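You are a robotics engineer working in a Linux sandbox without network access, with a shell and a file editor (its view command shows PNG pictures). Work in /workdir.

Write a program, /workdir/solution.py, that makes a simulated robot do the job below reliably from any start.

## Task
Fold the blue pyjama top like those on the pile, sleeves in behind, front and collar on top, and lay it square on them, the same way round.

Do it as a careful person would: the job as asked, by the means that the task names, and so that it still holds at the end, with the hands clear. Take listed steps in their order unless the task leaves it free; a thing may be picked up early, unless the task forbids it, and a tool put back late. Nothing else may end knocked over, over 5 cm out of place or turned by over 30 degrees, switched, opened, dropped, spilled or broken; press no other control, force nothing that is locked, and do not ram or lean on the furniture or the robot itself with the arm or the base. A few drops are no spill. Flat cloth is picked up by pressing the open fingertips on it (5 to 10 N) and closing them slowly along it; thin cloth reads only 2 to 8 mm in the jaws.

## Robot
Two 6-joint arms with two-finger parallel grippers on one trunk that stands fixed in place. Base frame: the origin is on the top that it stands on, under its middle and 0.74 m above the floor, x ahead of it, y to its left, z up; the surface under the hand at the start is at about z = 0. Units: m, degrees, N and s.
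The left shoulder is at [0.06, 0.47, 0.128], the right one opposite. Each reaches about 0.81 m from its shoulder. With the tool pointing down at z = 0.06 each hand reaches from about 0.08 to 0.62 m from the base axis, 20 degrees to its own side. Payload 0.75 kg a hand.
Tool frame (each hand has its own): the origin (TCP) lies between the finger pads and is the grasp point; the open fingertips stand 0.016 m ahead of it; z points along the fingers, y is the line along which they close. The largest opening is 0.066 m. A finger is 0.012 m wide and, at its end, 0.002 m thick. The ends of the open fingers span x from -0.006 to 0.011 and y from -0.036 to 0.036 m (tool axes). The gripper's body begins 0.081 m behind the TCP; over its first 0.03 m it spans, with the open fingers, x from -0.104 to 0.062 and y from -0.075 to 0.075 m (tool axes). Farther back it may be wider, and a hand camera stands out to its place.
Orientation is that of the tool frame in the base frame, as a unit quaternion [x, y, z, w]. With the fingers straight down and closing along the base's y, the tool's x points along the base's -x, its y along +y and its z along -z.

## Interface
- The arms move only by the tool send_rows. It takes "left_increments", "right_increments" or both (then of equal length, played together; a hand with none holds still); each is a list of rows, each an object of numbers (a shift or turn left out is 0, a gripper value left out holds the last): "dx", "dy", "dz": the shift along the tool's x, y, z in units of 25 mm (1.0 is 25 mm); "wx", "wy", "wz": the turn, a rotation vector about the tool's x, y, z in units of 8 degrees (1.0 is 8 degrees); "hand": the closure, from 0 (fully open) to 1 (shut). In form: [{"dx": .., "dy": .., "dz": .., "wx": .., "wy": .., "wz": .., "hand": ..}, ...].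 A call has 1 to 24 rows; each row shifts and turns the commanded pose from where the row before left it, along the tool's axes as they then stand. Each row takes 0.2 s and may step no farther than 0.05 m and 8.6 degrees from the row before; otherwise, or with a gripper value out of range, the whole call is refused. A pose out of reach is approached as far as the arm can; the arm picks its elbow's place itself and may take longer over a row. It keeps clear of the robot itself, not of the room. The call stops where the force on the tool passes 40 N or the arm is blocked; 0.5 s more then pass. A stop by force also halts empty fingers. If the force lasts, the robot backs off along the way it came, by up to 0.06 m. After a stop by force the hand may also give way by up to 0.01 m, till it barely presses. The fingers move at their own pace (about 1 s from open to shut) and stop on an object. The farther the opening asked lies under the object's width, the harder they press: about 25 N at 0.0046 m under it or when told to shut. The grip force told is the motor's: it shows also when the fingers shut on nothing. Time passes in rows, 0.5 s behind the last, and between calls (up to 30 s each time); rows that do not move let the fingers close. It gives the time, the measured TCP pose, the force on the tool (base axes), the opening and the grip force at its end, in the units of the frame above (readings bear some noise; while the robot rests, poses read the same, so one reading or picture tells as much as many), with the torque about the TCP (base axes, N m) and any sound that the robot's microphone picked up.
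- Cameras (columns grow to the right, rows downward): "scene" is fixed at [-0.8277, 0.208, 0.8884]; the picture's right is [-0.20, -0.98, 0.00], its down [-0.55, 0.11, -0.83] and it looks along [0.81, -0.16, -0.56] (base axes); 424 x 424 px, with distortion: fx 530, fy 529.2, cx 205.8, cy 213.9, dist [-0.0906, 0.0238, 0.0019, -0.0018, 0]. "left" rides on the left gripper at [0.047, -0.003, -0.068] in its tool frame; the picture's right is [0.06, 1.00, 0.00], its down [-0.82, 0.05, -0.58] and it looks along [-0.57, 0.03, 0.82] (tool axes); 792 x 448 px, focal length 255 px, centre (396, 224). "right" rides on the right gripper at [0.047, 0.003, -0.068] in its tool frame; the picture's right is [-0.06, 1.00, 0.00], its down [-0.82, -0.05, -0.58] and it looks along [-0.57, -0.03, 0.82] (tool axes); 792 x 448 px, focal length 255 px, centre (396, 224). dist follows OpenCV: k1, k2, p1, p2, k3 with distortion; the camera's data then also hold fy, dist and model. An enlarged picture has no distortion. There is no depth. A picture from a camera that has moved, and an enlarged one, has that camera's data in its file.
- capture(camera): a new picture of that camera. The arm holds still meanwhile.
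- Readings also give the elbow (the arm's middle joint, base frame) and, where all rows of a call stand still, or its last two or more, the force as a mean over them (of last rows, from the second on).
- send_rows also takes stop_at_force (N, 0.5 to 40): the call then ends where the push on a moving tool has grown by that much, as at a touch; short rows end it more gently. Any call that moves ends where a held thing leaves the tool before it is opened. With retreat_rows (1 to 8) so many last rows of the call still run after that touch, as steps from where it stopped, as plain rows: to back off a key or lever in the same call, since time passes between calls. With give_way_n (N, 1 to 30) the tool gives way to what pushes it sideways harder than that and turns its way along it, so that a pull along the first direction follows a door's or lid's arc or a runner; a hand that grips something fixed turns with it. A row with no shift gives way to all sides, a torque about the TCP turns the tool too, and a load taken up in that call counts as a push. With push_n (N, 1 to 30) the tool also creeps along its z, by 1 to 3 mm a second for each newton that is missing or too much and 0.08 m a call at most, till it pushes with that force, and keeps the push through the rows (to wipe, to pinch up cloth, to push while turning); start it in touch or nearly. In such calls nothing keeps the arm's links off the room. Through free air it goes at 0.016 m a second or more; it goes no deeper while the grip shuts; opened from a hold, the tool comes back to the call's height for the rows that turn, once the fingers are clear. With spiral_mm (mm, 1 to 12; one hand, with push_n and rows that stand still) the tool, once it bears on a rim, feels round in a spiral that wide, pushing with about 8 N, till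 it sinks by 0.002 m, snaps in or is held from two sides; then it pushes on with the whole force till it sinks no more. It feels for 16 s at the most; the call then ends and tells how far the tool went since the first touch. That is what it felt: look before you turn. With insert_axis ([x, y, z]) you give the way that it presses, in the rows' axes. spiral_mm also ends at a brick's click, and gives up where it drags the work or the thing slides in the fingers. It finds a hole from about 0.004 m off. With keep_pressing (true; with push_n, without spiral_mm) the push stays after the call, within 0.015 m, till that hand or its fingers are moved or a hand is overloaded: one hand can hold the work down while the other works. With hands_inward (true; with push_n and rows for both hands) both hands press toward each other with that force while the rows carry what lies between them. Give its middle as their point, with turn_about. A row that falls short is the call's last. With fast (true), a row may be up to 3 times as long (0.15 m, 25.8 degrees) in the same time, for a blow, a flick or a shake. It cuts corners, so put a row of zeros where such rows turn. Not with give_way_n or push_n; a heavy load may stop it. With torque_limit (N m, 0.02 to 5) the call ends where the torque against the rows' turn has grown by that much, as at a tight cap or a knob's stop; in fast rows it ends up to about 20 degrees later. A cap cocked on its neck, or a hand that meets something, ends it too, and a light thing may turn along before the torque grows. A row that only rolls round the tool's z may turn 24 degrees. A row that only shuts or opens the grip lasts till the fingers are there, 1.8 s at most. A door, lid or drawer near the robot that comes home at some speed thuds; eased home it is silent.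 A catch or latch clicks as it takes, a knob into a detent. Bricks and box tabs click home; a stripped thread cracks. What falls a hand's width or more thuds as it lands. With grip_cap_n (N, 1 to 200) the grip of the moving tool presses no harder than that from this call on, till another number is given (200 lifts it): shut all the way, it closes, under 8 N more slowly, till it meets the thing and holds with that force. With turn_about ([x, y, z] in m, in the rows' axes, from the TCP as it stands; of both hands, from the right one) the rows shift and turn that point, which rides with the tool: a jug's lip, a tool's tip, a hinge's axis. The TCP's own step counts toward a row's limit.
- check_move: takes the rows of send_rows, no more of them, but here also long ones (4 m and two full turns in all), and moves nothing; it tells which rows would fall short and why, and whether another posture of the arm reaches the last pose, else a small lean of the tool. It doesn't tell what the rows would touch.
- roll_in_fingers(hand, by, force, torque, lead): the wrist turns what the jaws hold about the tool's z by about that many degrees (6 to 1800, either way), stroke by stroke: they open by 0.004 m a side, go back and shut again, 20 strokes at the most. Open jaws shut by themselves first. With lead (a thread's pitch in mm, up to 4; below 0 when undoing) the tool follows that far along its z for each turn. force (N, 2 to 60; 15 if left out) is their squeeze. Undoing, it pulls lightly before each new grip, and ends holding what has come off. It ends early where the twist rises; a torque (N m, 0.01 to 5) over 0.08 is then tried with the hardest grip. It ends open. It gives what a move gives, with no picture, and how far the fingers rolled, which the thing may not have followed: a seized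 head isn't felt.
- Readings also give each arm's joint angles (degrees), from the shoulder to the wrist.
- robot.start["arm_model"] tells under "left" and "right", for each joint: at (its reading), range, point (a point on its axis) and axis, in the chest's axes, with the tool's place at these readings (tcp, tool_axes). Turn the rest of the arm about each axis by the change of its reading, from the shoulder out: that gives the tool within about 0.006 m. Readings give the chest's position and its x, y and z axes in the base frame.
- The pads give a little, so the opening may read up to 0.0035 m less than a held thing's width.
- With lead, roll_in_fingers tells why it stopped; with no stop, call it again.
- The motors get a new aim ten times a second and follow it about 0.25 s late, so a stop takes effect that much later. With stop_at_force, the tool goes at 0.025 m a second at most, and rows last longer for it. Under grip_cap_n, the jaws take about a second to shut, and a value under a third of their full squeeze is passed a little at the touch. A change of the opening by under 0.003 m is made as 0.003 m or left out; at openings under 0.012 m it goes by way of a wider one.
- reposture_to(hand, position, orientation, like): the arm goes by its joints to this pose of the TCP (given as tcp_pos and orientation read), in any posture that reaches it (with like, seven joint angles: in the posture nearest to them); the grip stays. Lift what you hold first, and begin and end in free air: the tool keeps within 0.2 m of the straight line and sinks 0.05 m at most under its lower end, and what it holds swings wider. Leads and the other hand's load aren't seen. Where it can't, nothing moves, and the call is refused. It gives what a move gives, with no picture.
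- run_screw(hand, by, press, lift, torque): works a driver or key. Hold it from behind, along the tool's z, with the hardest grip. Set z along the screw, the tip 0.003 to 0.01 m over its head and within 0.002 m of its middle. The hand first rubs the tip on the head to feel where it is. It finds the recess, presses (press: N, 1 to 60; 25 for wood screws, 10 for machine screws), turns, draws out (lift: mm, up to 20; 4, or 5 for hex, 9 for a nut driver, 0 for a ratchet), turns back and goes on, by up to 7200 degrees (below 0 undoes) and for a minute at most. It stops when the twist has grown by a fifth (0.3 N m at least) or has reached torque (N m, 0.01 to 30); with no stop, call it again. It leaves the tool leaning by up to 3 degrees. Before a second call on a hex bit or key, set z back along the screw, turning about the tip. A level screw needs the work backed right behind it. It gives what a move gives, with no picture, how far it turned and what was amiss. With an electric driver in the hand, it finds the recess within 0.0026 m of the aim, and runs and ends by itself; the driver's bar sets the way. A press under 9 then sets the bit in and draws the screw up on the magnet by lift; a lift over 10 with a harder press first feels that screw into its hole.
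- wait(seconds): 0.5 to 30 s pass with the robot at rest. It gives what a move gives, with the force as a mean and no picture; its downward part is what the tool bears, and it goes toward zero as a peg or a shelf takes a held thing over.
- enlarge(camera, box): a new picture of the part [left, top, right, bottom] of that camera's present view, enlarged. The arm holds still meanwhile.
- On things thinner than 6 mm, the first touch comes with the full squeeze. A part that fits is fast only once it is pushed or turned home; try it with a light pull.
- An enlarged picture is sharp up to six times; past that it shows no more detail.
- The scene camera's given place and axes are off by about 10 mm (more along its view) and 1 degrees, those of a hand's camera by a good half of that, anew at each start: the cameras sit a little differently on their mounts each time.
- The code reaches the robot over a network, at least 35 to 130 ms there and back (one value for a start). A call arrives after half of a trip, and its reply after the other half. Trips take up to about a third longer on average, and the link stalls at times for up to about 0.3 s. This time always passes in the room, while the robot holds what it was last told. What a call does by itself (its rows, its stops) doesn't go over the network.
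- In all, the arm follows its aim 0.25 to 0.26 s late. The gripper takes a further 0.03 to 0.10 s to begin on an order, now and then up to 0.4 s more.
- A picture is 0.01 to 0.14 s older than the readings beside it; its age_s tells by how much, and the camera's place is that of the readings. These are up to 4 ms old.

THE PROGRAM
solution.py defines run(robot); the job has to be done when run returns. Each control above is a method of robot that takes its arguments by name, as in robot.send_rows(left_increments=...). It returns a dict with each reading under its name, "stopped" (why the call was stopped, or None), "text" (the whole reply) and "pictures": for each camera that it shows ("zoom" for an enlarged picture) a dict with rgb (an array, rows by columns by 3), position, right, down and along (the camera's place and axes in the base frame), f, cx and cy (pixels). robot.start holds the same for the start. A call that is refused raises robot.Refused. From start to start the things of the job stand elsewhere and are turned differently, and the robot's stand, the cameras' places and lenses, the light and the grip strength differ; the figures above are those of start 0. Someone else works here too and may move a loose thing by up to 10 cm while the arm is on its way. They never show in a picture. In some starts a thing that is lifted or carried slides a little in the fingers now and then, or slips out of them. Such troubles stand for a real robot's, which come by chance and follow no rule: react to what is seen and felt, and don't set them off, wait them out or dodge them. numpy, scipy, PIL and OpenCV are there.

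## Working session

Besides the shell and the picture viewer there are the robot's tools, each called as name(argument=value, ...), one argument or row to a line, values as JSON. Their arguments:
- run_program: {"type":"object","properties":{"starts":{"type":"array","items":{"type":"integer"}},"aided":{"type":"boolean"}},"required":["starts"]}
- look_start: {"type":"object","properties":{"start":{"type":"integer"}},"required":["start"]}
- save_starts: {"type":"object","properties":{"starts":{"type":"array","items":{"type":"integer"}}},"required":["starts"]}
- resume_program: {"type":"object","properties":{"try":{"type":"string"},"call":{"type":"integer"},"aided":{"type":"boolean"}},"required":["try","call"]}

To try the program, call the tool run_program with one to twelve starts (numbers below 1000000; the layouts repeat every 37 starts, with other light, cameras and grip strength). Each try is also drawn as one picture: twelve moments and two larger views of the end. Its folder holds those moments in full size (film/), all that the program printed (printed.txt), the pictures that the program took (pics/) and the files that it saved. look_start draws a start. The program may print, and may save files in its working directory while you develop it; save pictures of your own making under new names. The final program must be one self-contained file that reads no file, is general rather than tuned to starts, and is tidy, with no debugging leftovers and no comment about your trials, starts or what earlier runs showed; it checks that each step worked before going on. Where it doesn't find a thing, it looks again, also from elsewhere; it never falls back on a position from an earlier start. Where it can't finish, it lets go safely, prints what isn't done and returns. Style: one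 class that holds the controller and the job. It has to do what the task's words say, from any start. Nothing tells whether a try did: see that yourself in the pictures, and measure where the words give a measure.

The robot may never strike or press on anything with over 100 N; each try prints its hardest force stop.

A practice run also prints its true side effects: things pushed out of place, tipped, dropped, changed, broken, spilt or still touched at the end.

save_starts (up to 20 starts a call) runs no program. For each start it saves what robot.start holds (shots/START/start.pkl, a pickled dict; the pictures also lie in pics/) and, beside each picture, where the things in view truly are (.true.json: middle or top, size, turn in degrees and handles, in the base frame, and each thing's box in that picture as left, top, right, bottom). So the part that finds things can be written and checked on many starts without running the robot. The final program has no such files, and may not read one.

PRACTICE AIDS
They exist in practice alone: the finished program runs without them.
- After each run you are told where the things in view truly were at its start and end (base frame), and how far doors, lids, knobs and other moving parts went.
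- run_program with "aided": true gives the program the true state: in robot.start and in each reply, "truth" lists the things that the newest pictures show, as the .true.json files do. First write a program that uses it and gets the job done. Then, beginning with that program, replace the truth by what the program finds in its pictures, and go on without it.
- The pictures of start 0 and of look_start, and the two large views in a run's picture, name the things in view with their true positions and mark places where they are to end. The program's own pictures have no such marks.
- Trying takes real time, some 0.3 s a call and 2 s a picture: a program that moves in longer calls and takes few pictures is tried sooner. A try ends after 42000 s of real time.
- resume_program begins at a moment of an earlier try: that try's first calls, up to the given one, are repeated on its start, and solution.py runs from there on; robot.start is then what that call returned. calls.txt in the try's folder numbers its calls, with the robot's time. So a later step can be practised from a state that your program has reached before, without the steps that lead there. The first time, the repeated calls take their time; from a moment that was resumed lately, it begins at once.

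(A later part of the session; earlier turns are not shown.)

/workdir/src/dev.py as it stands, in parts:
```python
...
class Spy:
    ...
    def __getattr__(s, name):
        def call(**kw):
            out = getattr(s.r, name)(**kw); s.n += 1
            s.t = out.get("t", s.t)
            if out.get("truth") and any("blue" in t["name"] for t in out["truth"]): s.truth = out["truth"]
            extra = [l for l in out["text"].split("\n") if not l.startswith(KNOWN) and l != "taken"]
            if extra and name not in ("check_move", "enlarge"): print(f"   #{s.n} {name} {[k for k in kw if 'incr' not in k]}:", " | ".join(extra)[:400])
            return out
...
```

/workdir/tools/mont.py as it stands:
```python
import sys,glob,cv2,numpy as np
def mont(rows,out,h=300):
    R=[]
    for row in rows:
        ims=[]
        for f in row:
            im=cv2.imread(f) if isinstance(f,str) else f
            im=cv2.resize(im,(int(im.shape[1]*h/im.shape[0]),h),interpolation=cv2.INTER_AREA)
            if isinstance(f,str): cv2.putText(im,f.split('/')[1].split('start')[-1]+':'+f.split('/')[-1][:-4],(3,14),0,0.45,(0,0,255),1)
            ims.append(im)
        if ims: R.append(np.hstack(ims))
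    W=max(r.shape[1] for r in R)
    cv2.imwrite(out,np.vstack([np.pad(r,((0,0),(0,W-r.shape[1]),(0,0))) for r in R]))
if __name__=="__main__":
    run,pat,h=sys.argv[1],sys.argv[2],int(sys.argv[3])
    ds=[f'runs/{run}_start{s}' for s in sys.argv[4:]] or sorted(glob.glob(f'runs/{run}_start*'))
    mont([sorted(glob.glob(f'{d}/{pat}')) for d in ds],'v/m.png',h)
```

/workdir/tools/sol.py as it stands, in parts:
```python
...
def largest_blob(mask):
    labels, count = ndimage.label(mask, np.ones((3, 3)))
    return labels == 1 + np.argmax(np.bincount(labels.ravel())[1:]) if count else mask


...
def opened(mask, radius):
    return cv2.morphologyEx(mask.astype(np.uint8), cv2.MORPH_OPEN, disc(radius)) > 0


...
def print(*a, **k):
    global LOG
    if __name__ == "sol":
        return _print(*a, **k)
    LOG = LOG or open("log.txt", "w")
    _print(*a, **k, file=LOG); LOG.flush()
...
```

View /workdir/v/m.png

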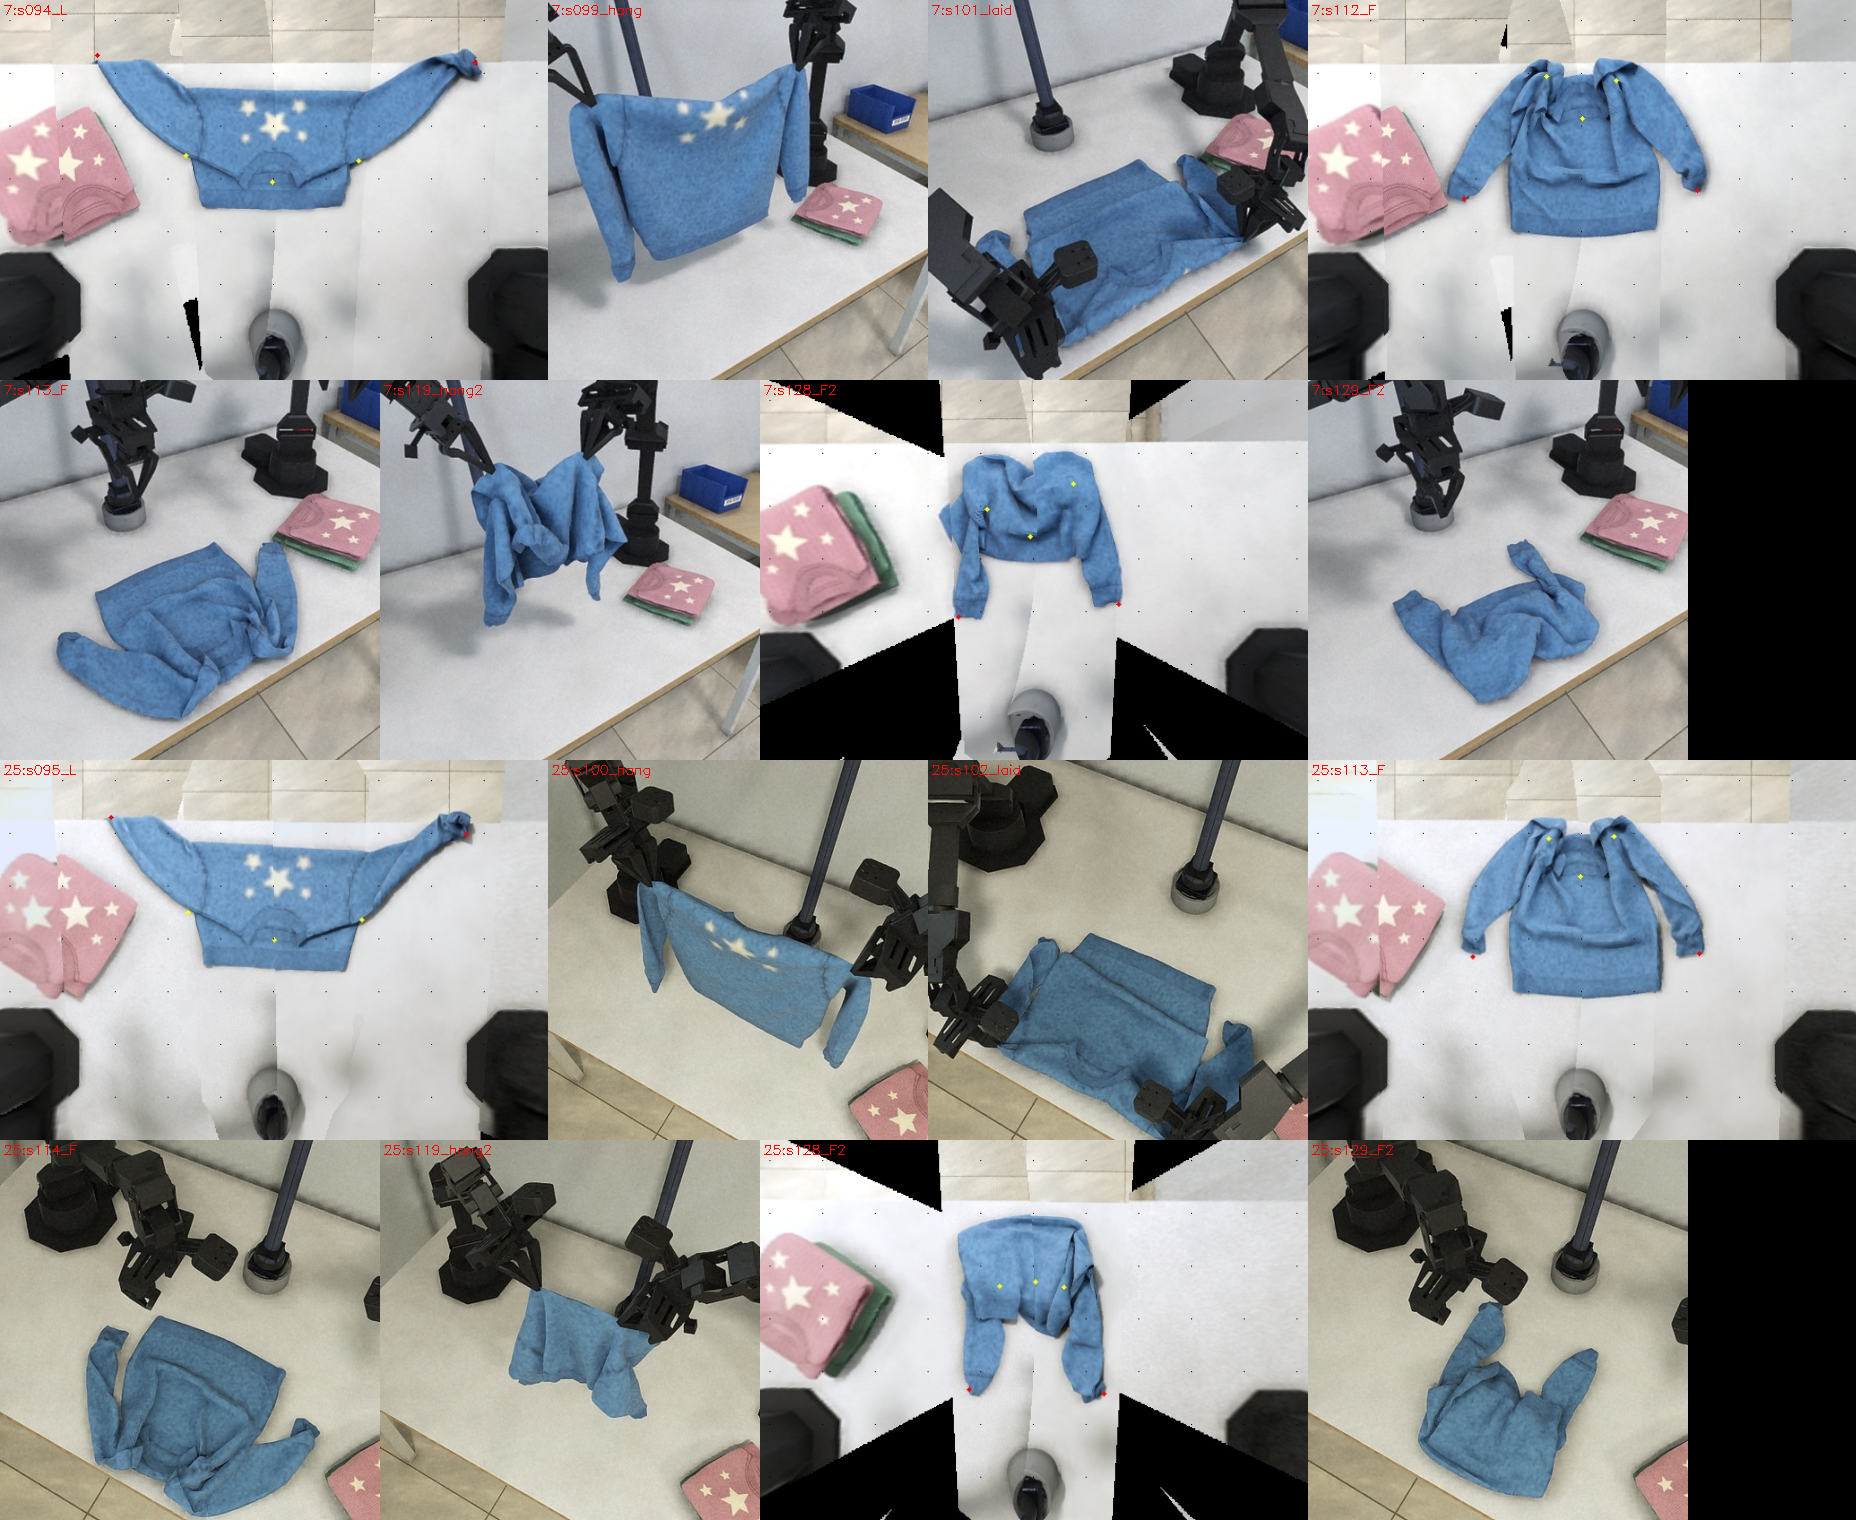

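```bash
cd /workdir && sed -i 's/ and l != "taken"\]/ and l != "taken" and not l.startswith("stops so far")]/' src/dev.py; for s in 24 32 30; do grep -A1 -E '^\[(L|shoulders|hang|twist|laid)' runs/009_start$s/log.txt | cut -c1-200; done; python3 - <<'E'
import sys; sys.path.insert(0,'tools')
from mont import mont
import glob,cv2
rows=[]
for s in (24,32,30):
    f=sorted(glob.glob(f'runs/009_start{s}/s*.jpg'))[1:]; rows+= [[f[0],f[1],f[2],f[4],f[5]]]
mont(rows,'v/m.png',330)
E
```

```text
[L] #94 t=89.8 wall=698 | l [0.335 0.405 0.364] e[ 4. -3. -7.] Fz4.4 g65.5 | r [ 0.328 -0.071  0.309] e[ -4.   2. -14.] Fz-5.2 g66.0
      truth [[0.179, 0.458, 0.01], [0.224, -0.289, 0.053], [0.428, -0.097, 0.003], [0.439, 0.232, 0.01]] [0.476, 0.064, 0.006] 0.67 0.088
[shoulders True] #97 t=102.2 wall=880 | l [0.442 0.176 0.018] e[-0.  2.  8.] Fz8.4 g3.7 | r [ 0.427 -0.045  0.02 ] e[-8. -4.  7.] Fz8.3 g4.6
[hang] #99 t=105.7 wall=931 | l [0.328 0.19  0.463] e[-2.  1.  3.] Fz-10.1 g3.7 | r [ 0.328 -0.023  0.457] e[-2. -2. -3.] Fz0.5 g4.2
      truth [[0.3, 0.202, 0.078], [0.322, -0.051, 0.071], [0.353, -0.038, 0.42], [0.332, 0.214, 0.43]] [0.355, 0.086, 0.424] 0.12 0.465
[twist] #102 t=111.1 wall=998 | l [0.331 0.186 0.458] e[ 1. -3. -2.] Fz-8.4 g3.7 | r [ 0.327 -0.018  0.456] e[-3.  3. -4.] Fz-4.2 g4.3
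      truth [[0.348, 0.187, 0.087], [0.365, -0.016, 0.09], [0.362, -0.017, 0.44], [0.356, 0.167, 0.439]] [0.323, 0.089, 0.461] 0.1 0.475
[laid] #104 t=116.6 wall=1082 | l [0.172 0.193 0.034] e[2. 4. 4.] Fz1.9 g3.4 | r [ 0.164 -0.032  0.032] e[ -6. -11.   2.] Fz0.1 g4.3
      truth [[0.457, 0.206, 0.002], [0.536, -0.031, 0.007], [0.199, -0.019, 0.034], [0.201, 0.164, 0.04]] [0.15, 0.081, 0.032] 0.59 0.047
[L] #95 t=106.0 wall=910 | l [0.333 0.325 0.367] e[ 1.  1. -4.] Fz5.0 g65.9 | r [ 0.331 -0.081  0.284] e[-1.  0.  2.] Fz-5.6 g65.9
      truth [[0.522, -0.337, -0.114], [0.491, 0.359, 0.003], [0.356, 0.166, 0.004], [0.35, -0.161, 0.014]] [0.307, 0.004, 0.006] 0.6 0.042
[shoulders True] #98 t=113.9 wall=981 | l [0.35  0.106 0.023] e[ 0. -4. 11.] Fz7.4 g2.9 | r [ 0.351 -0.105  0.02 ] e[5. 0. 9.] Fz8.2 g4.0
[hang] #100 t=117.2 wall=1030 | l [0.325 0.107 0.461] e[-5.  2.  1.] Fz-11.0 g2.9 | r [ 0.327 -0.108  0.459] e[-3. -3. -1.] Fz-9.0 g4.0
      truth [[0.374, -0.133, 0.077], [0.355, 0.157, 0.079], [0.313, 0.132, 0.423], [0.311, -0.135, 0.427]] [0.302, 0.003, 0.424] 0.15 0.462
[twist] #103 t=123.1 wall=1119 | l [0.326 0.106 0.462] e[-4.  1.  2.] Fz-12.6 g2.9 | r [ 0.33  -0.103  0.453] e[-0.  2. -7.] Fz4.7 g3.6
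      truth [[0.292, -0.094, 0.101], [0.292, 0.107, 0.103], [0.296, 0.081, 0.45], [0.307, -0.07, 0.452]] [0.35, -0.003, 0.464] 0.12 0.481
[laid] #105 t=128.2 wall=1201 | l [0.483 0.1   0.034] e[-7. -5.  4.] Fz0.5 g2.9 | r [ 0.485 -0.104  0.035] e[-5.  1.  5.] Fz-0.4 g3.6
      truth [[0.146, -0.098, 0.002], [0.159, 0.098, 0.003], [0.457, 0.07, 0.048], [0.469, -0.063, 0.049]] [0.513, -0.003, 0.028] 0.4 0.052
[L] #94 t=90.3 wall=790 | l [0.337 0.322 0.367] e[ 6. -3. -4.] Fz5.7 g65.9 | r [ 0.331 -0.087  0.287] e[-2. -4.  3.] Fz-6.9 g65.9
      truth [[0.502, -0.344, 0.023], [0.496, 0.37, 0.003], [0.364, 0.167, 0.004], [0.344, -0.159, 0.013]] [0.309, 0.007, 0.006] 0.6 0.038
[shoulders True] #97 t=97.2 wall=868 | l [0.359 0.109 0.023] e[ 4. -3. 10.] Fz11.2 g3.3 | r [ 0.345 -0.1    0.023] e[ 3.  3. 10.] Fz10.2 g4.4
[hang] #99 t=100.4 wall=917 | l [0.33  0.108 0.458] e[ 0.  3. -2.] Fz-11.4 g3.3 | r [ 0.324 -0.107  0.46 ] e[-6. -2. -0.] Fz-10.3 g4.1
      truth [[0.32, -0.173, 0.088], [0.347, 0.091, 0.068], [0.322, 0.129, 0.409], [0.309, -0.124, 0.435]] [0.308, 0.004, 0.42] 0.15 0.461
[twist] #102 t=104.3 wall=963 | l [0.33  0.105 0.458] e[ 0.  0. -2.] Fz-10.6 g3.3 | r [ 0.327 -0.107  0.461] e[-3. -2.  1.] Fz-3.1 g4.1
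      truth [[0.256, -0.128, 0.103], [0.306, 0.12, 0.077], [0.303, 0.085, 0.423], [0.294, -0.087, 0.449]] [0.356, -0.001, 0.469] 0.15 0.484
[laid] #104 t=109.1 wall=1032 | l [0.485 0.101 0.03 ] e[-5. -4.  0.] Fz-0.6 g3.3 | r [ 0.484 -0.101  0.033] e[-6.  4.  3.] Fz0.4 g4.1
      truth [[0.131, -0.136, 0.002], [0.149, 0.122, 0.004], [0.449, 0.069, 0.018], [0.449, -0.078, 0.049]] [0.52, 0.0, 0.027] 0.51 0.05
```

View /workdir/v/m.png

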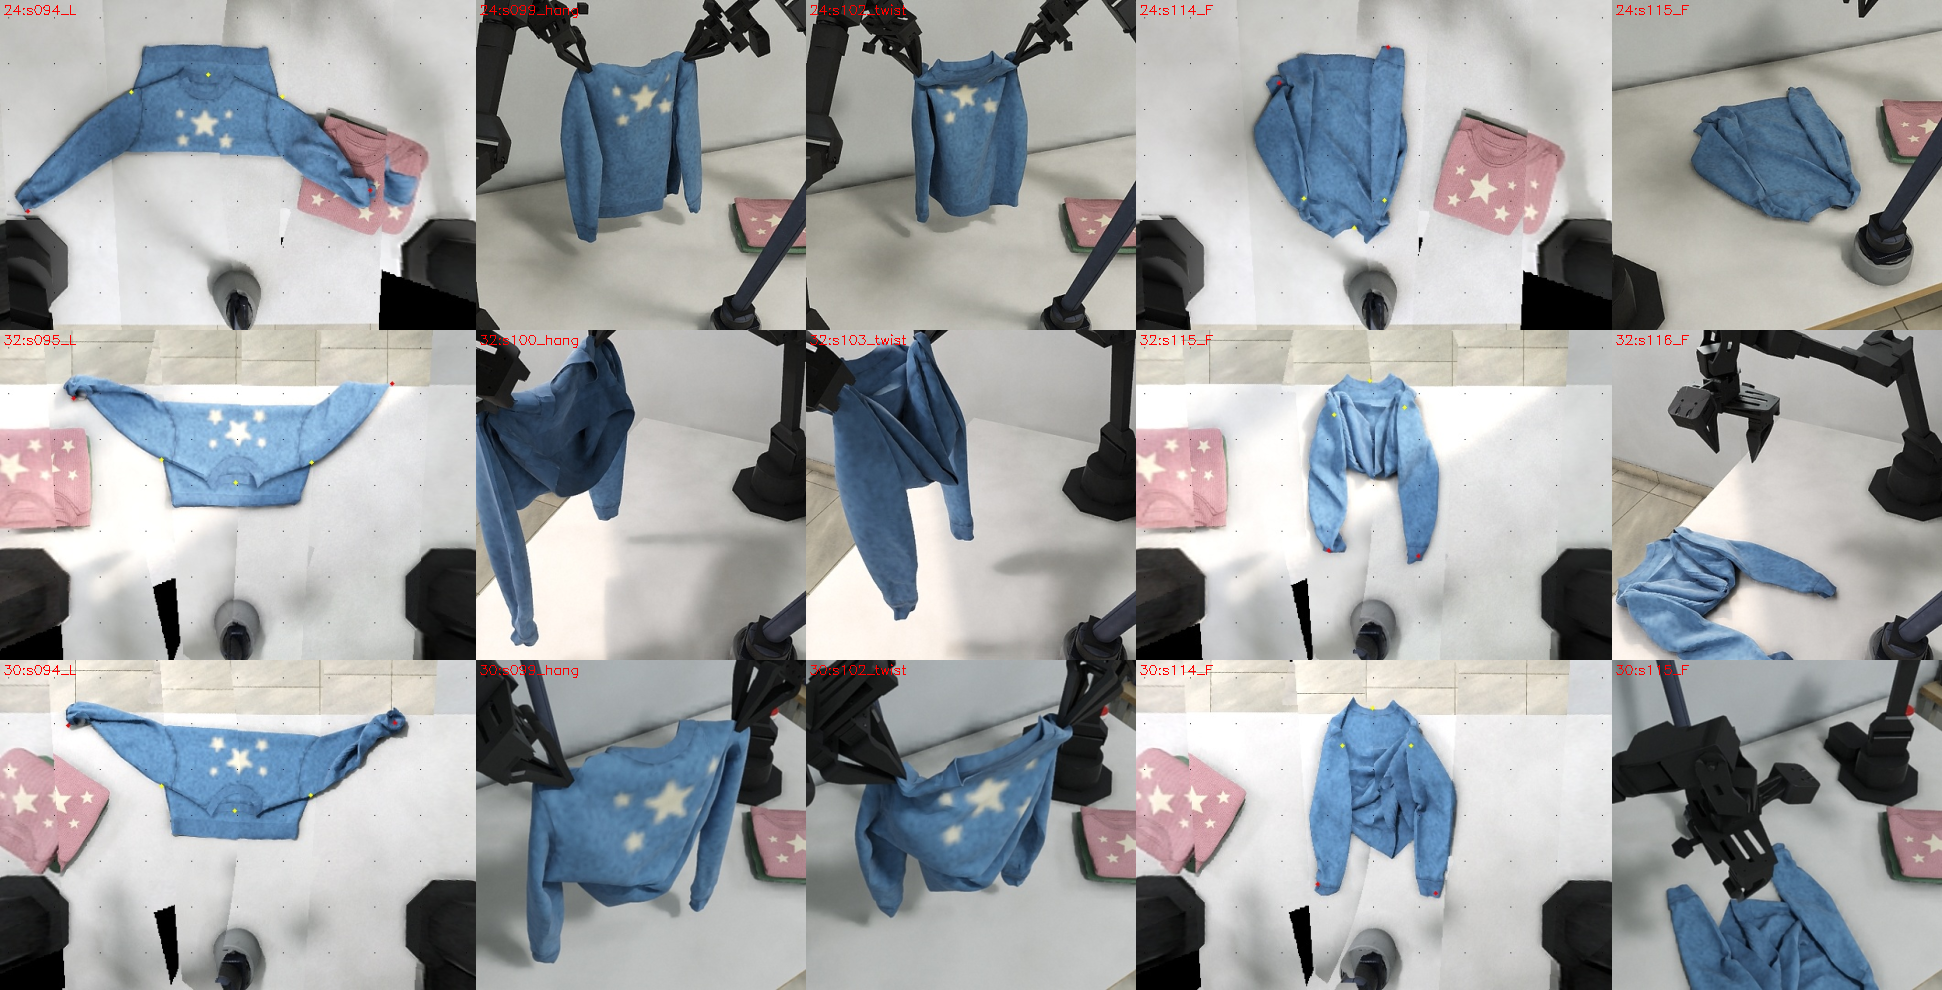

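```bash
cd /workdir && python3 - <<'E'
import sys; sys.path.insert(0,'tools')
from mont import mont
import glob,cv2
rows=[]
for s,idx in ((19,(0,1,3,6,8)),(13,(1,3,5,6,8)),(11,(0,1,2,3)),(20,(0,1,2,3)),(15,(0,1,2,3))):
    f=sorted(glob.glob(f'runs/009_start{s}/s*.jpg'))[1:]; rows+= [[f[i] for i in idx]]
mont(rows,'v/m.png',290)
E
grep -E '^\[(hem|hang)|#' runs/009_start20/log.txt | cut -c1-250
```

```text
[cal] #73 t=57.1 wall=68 | l [0.329 0.531 0.355] e[ 1.  4. -5.] Fz0.3 g66.0 | r [ 0.302 -0.359  0.32 ] e[ 2.  1. -0.] Fz3.9 g66.0
[heap] #79 t=63.2 wall=74 | l [0.286 0.164 0.337] e[ 3. -5. -5.] Fz5.2 g66.0 | r [ 0.279 -0.245  0.346] e[-4. -1.  4.] Fz-4.8 g66.0
[cuffs True] #82 t=79.6 wall=528 | l [ 0.245 -0.044  0.021] e[-3. -1.  9.] Fz9.4 g6.2 | r [ 0.254 -0.23   0.022] e[ 3.  3. 10.] Fz9.9 g3.7
   #84 send_rows []: left hand out of reach, approached as far as the arm can: row 18 (row 18: the arm would meet the robot's body; short by 0.017 m and 1.0 degrees) | right hand out of reach, approached as far as the arm can: row 18 (row 18: the arm
[L] #94 t=98.6 wall=819 | l [0.337 0.332 0.355] e[ 4. 11. 13.] Fz5.7 g65.5 | r [ 0.331 -0.088  0.307] e[-2. -5. 25.] Fz-5.6 g65.5
[hem False] #97 t=105.8 wall=829 | l [0.533 0.139 0.025] e[9. 7. 6.] Fz2.7 g0.0 | r [ 0.525 -0.079  0.025] e[ 1. -2.  8.] Fz2.0 g0.0
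[hang] #99 t=110.5 wall=840 | l [0.344 0.131 0.608] e[ 14.   4. -12.] Fz-5.0 g0.0 | r [ 0.335 -0.068  0.611] e[ 5.  5. -9.] Fz2.6 g0.0
[twist] #102 t=116.0 wall=843 | l [0.338 0.133 0.618] e[ 8.  6. -2.] Fz4.3 g0.0 | r [ 0.329 -0.075  0.625] e[-1. -2.  5.] Fz-1.7 g0.0
[F] #114 t=131.7 wall=856 | l [0.311 0.357 0.368] e[ 7.  5. -4.] Fz3.6 g66.0 | r [ 0.304 -0.053  0.291] e[1. 2. 9.] Fz-6.0 g66.0
[F] #115 t=131.7 wall=856 | l [0.311 0.357 0.368] e[ 7.  5. -4.] Fz3.6 g66.0 | r [ 0.304 -0.053  0.291] e[1. 2. 9.] Fz-6.0 g66.0
```

View /workdir/v/m.png

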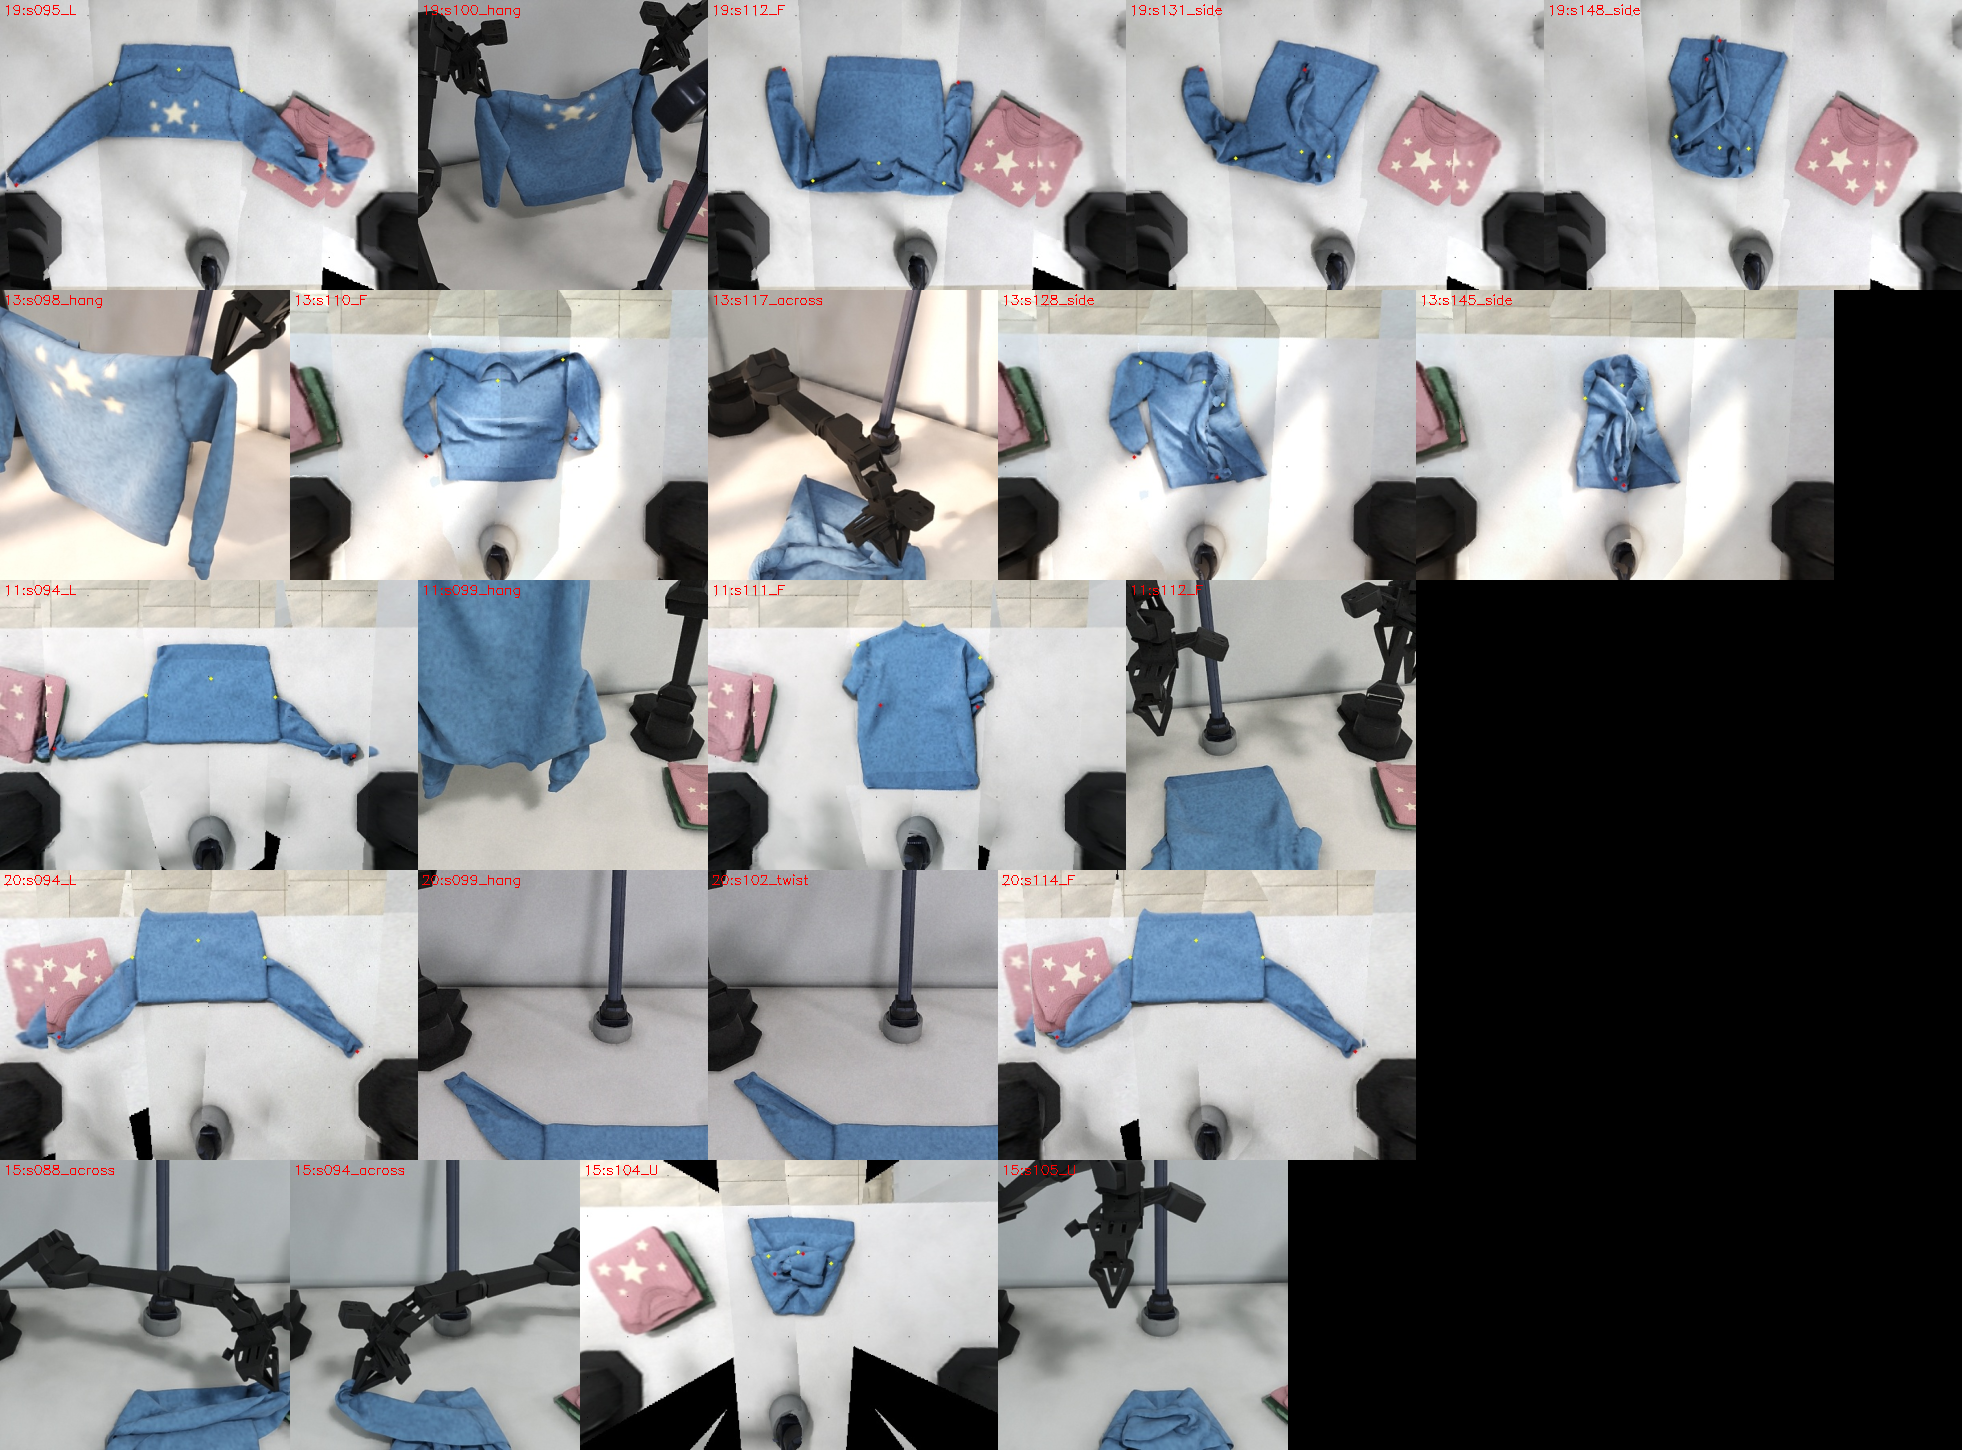

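```bash
cd /workdir
python3 - <<'E'
import glob,cv2,numpy as np,sys
sys.path.insert(0,'tools')
from sol import *
ims=[]
for f in sorted(glob.glob('runs/009_*/m*_L.png'))+sorted(glob.glob('runs/009_*/m*_heap.png'))[:5]:
    m=cv2.imread(f)[...,::-1].astype('f4')/180
    s=cv2.GaussianBlur(m,(0,0),0.7); r,g,b=s[...,0],s[...,1],s[...,2]
    blue=(g+0.03>1.25*(r+0.03))&(b+0.03>1.55*(r+0.03))&(b>0.2)
    big=largest_blob(opened(blue,1))
    px=s[big]; print(f,np.percentile(px,[3,50,97],axis=0).round(2).tolist(), np.percentile((px[:,2]+.03)/(px[:,0]+.03),[3,50]).round(2), np.percentile((px[:,1]+.03)/(px[:,0]+.03),[3,50]).round(2))
    v=(m*200).clip(0,255).astype('u1'); 
    v[blue^(cv2.erode(blue.astype('u1'),np.ones((3,3)))>0)]=(255,0,0)
    ims.append(np.ascontiguousarray(v.transpose(1,0,2)[::-1,::-1][30:390,110:590,::-1]))
cv2.imwrite('v/m.png',np.vstack([np.hstack(ims[i:i+4]) for i in range(0,16,4)]))
E
```

```text
runs/009_start0/m093_L.png [[0.2, 0.3, 0.42], [0.33, 0.5, 0.69], [0.42, 0.61, 0.8]] [1.72 1.98] [1.33 1.46]
runs/009_start11/m094_L.png [[0.27, 0.42, 0.58], [0.43, 0.64, 0.85], [0.49, 0.71, 0.91]] [1.77 1.91] [1.38 1.46]
runs/009_start13/m093_L.png [[0.24, 0.35, 0.49], [0.42, 0.61, 0.8], [0.57, 0.74, 0.92]] [1.56 1.83] [1.27 1.4 ]
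runs/009_start16/m094_L.png [[0.25, 0.38, 0.52], [0.37, 0.54, 0.72], [0.46, 0.65, 0.84]] [1.69 1.89] [1.34 1.44]
runs/009_start19/m095_L.png [[0.23, 0.34, 0.48], [0.35, 0.52, 0.7], [0.44, 0.63, 0.82]] [1.71 1.91] [1.33 1.43]
runs/009_start20/m094_L.png [[0.29, 0.43, 0.6], [0.46, 0.65, 0.85], [0.52, 0.72, 0.91]] [1.67 1.79] [1.32 1.39]
runs/009_start24/m094_L.png [[0.25, 0.38, 0.51], [0.37, 0.53, 0.7], [0.47, 0.65, 0.83]] [1.66 1.82] [1.33 1.42]
runs/009_start25/m095_L.png [[0.3, 0.43, 0.57], [0.48, 0.66, 0.84], [0.57, 0.77, 0.96]] [1.61 1.73] [1.3  1.37]
runs/009_start30/m094_L.png [[0.21, 0.32, 0.45], [0.45, 0.66, 0.86], [0.55, 0.77, 0.97]] [1.67 1.85] [1.34 1.43]
runs/009_start32/m095_L.png [[0.31, 0.45, 0.61], [0.57, 0.75, 0.93], [0.64, 0.84, 1.02]] [1.55 1.61] [1.28 1.31]
runs/009_start7/m094_L.png [[0.29, 0.42, 0.59], [0.43, 0.63, 0.85], [0.51, 0.72, 0.93]] [1.72 1.89] [1.34 1.43]
runs/009_start0/m078_heap.png [[0.13, 0.2, 0.29], [0.31, 0.47, 0.65], [0.44, 0.63, 0.84]] [1.65 1.97] [1.3  1.46]
runs/009_start11/m078_heap.png [[0.15, 0.24, 0.35], [0.39, 0.58, 0.76], [0.52, 0.72, 0.91]] [1.65 1.87] [1.32 1.44]
runs/009_start13/m078_heap.png [[0.19, 0.27, 0.39], [0.36, 0.49, 0.65], [0.55, 0.72, 0.9]] [1.57 1.75] [1.27 1.34]
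runs/009_start15/m079_heap.png [[0.14, 0.22, 0.32], [0.35, 0.51, 0.69], [0.5, 0.69, 0.89]] [1.65 1.89] [1.31 1.43]
runs/009_start16/m079_heap.png [[0.14, 0.22, 0.31], [0.35, 0.53, 0.71], [0.48, 0.68, 0.88]] [1.66 1.94] [1.32 1.47]
```

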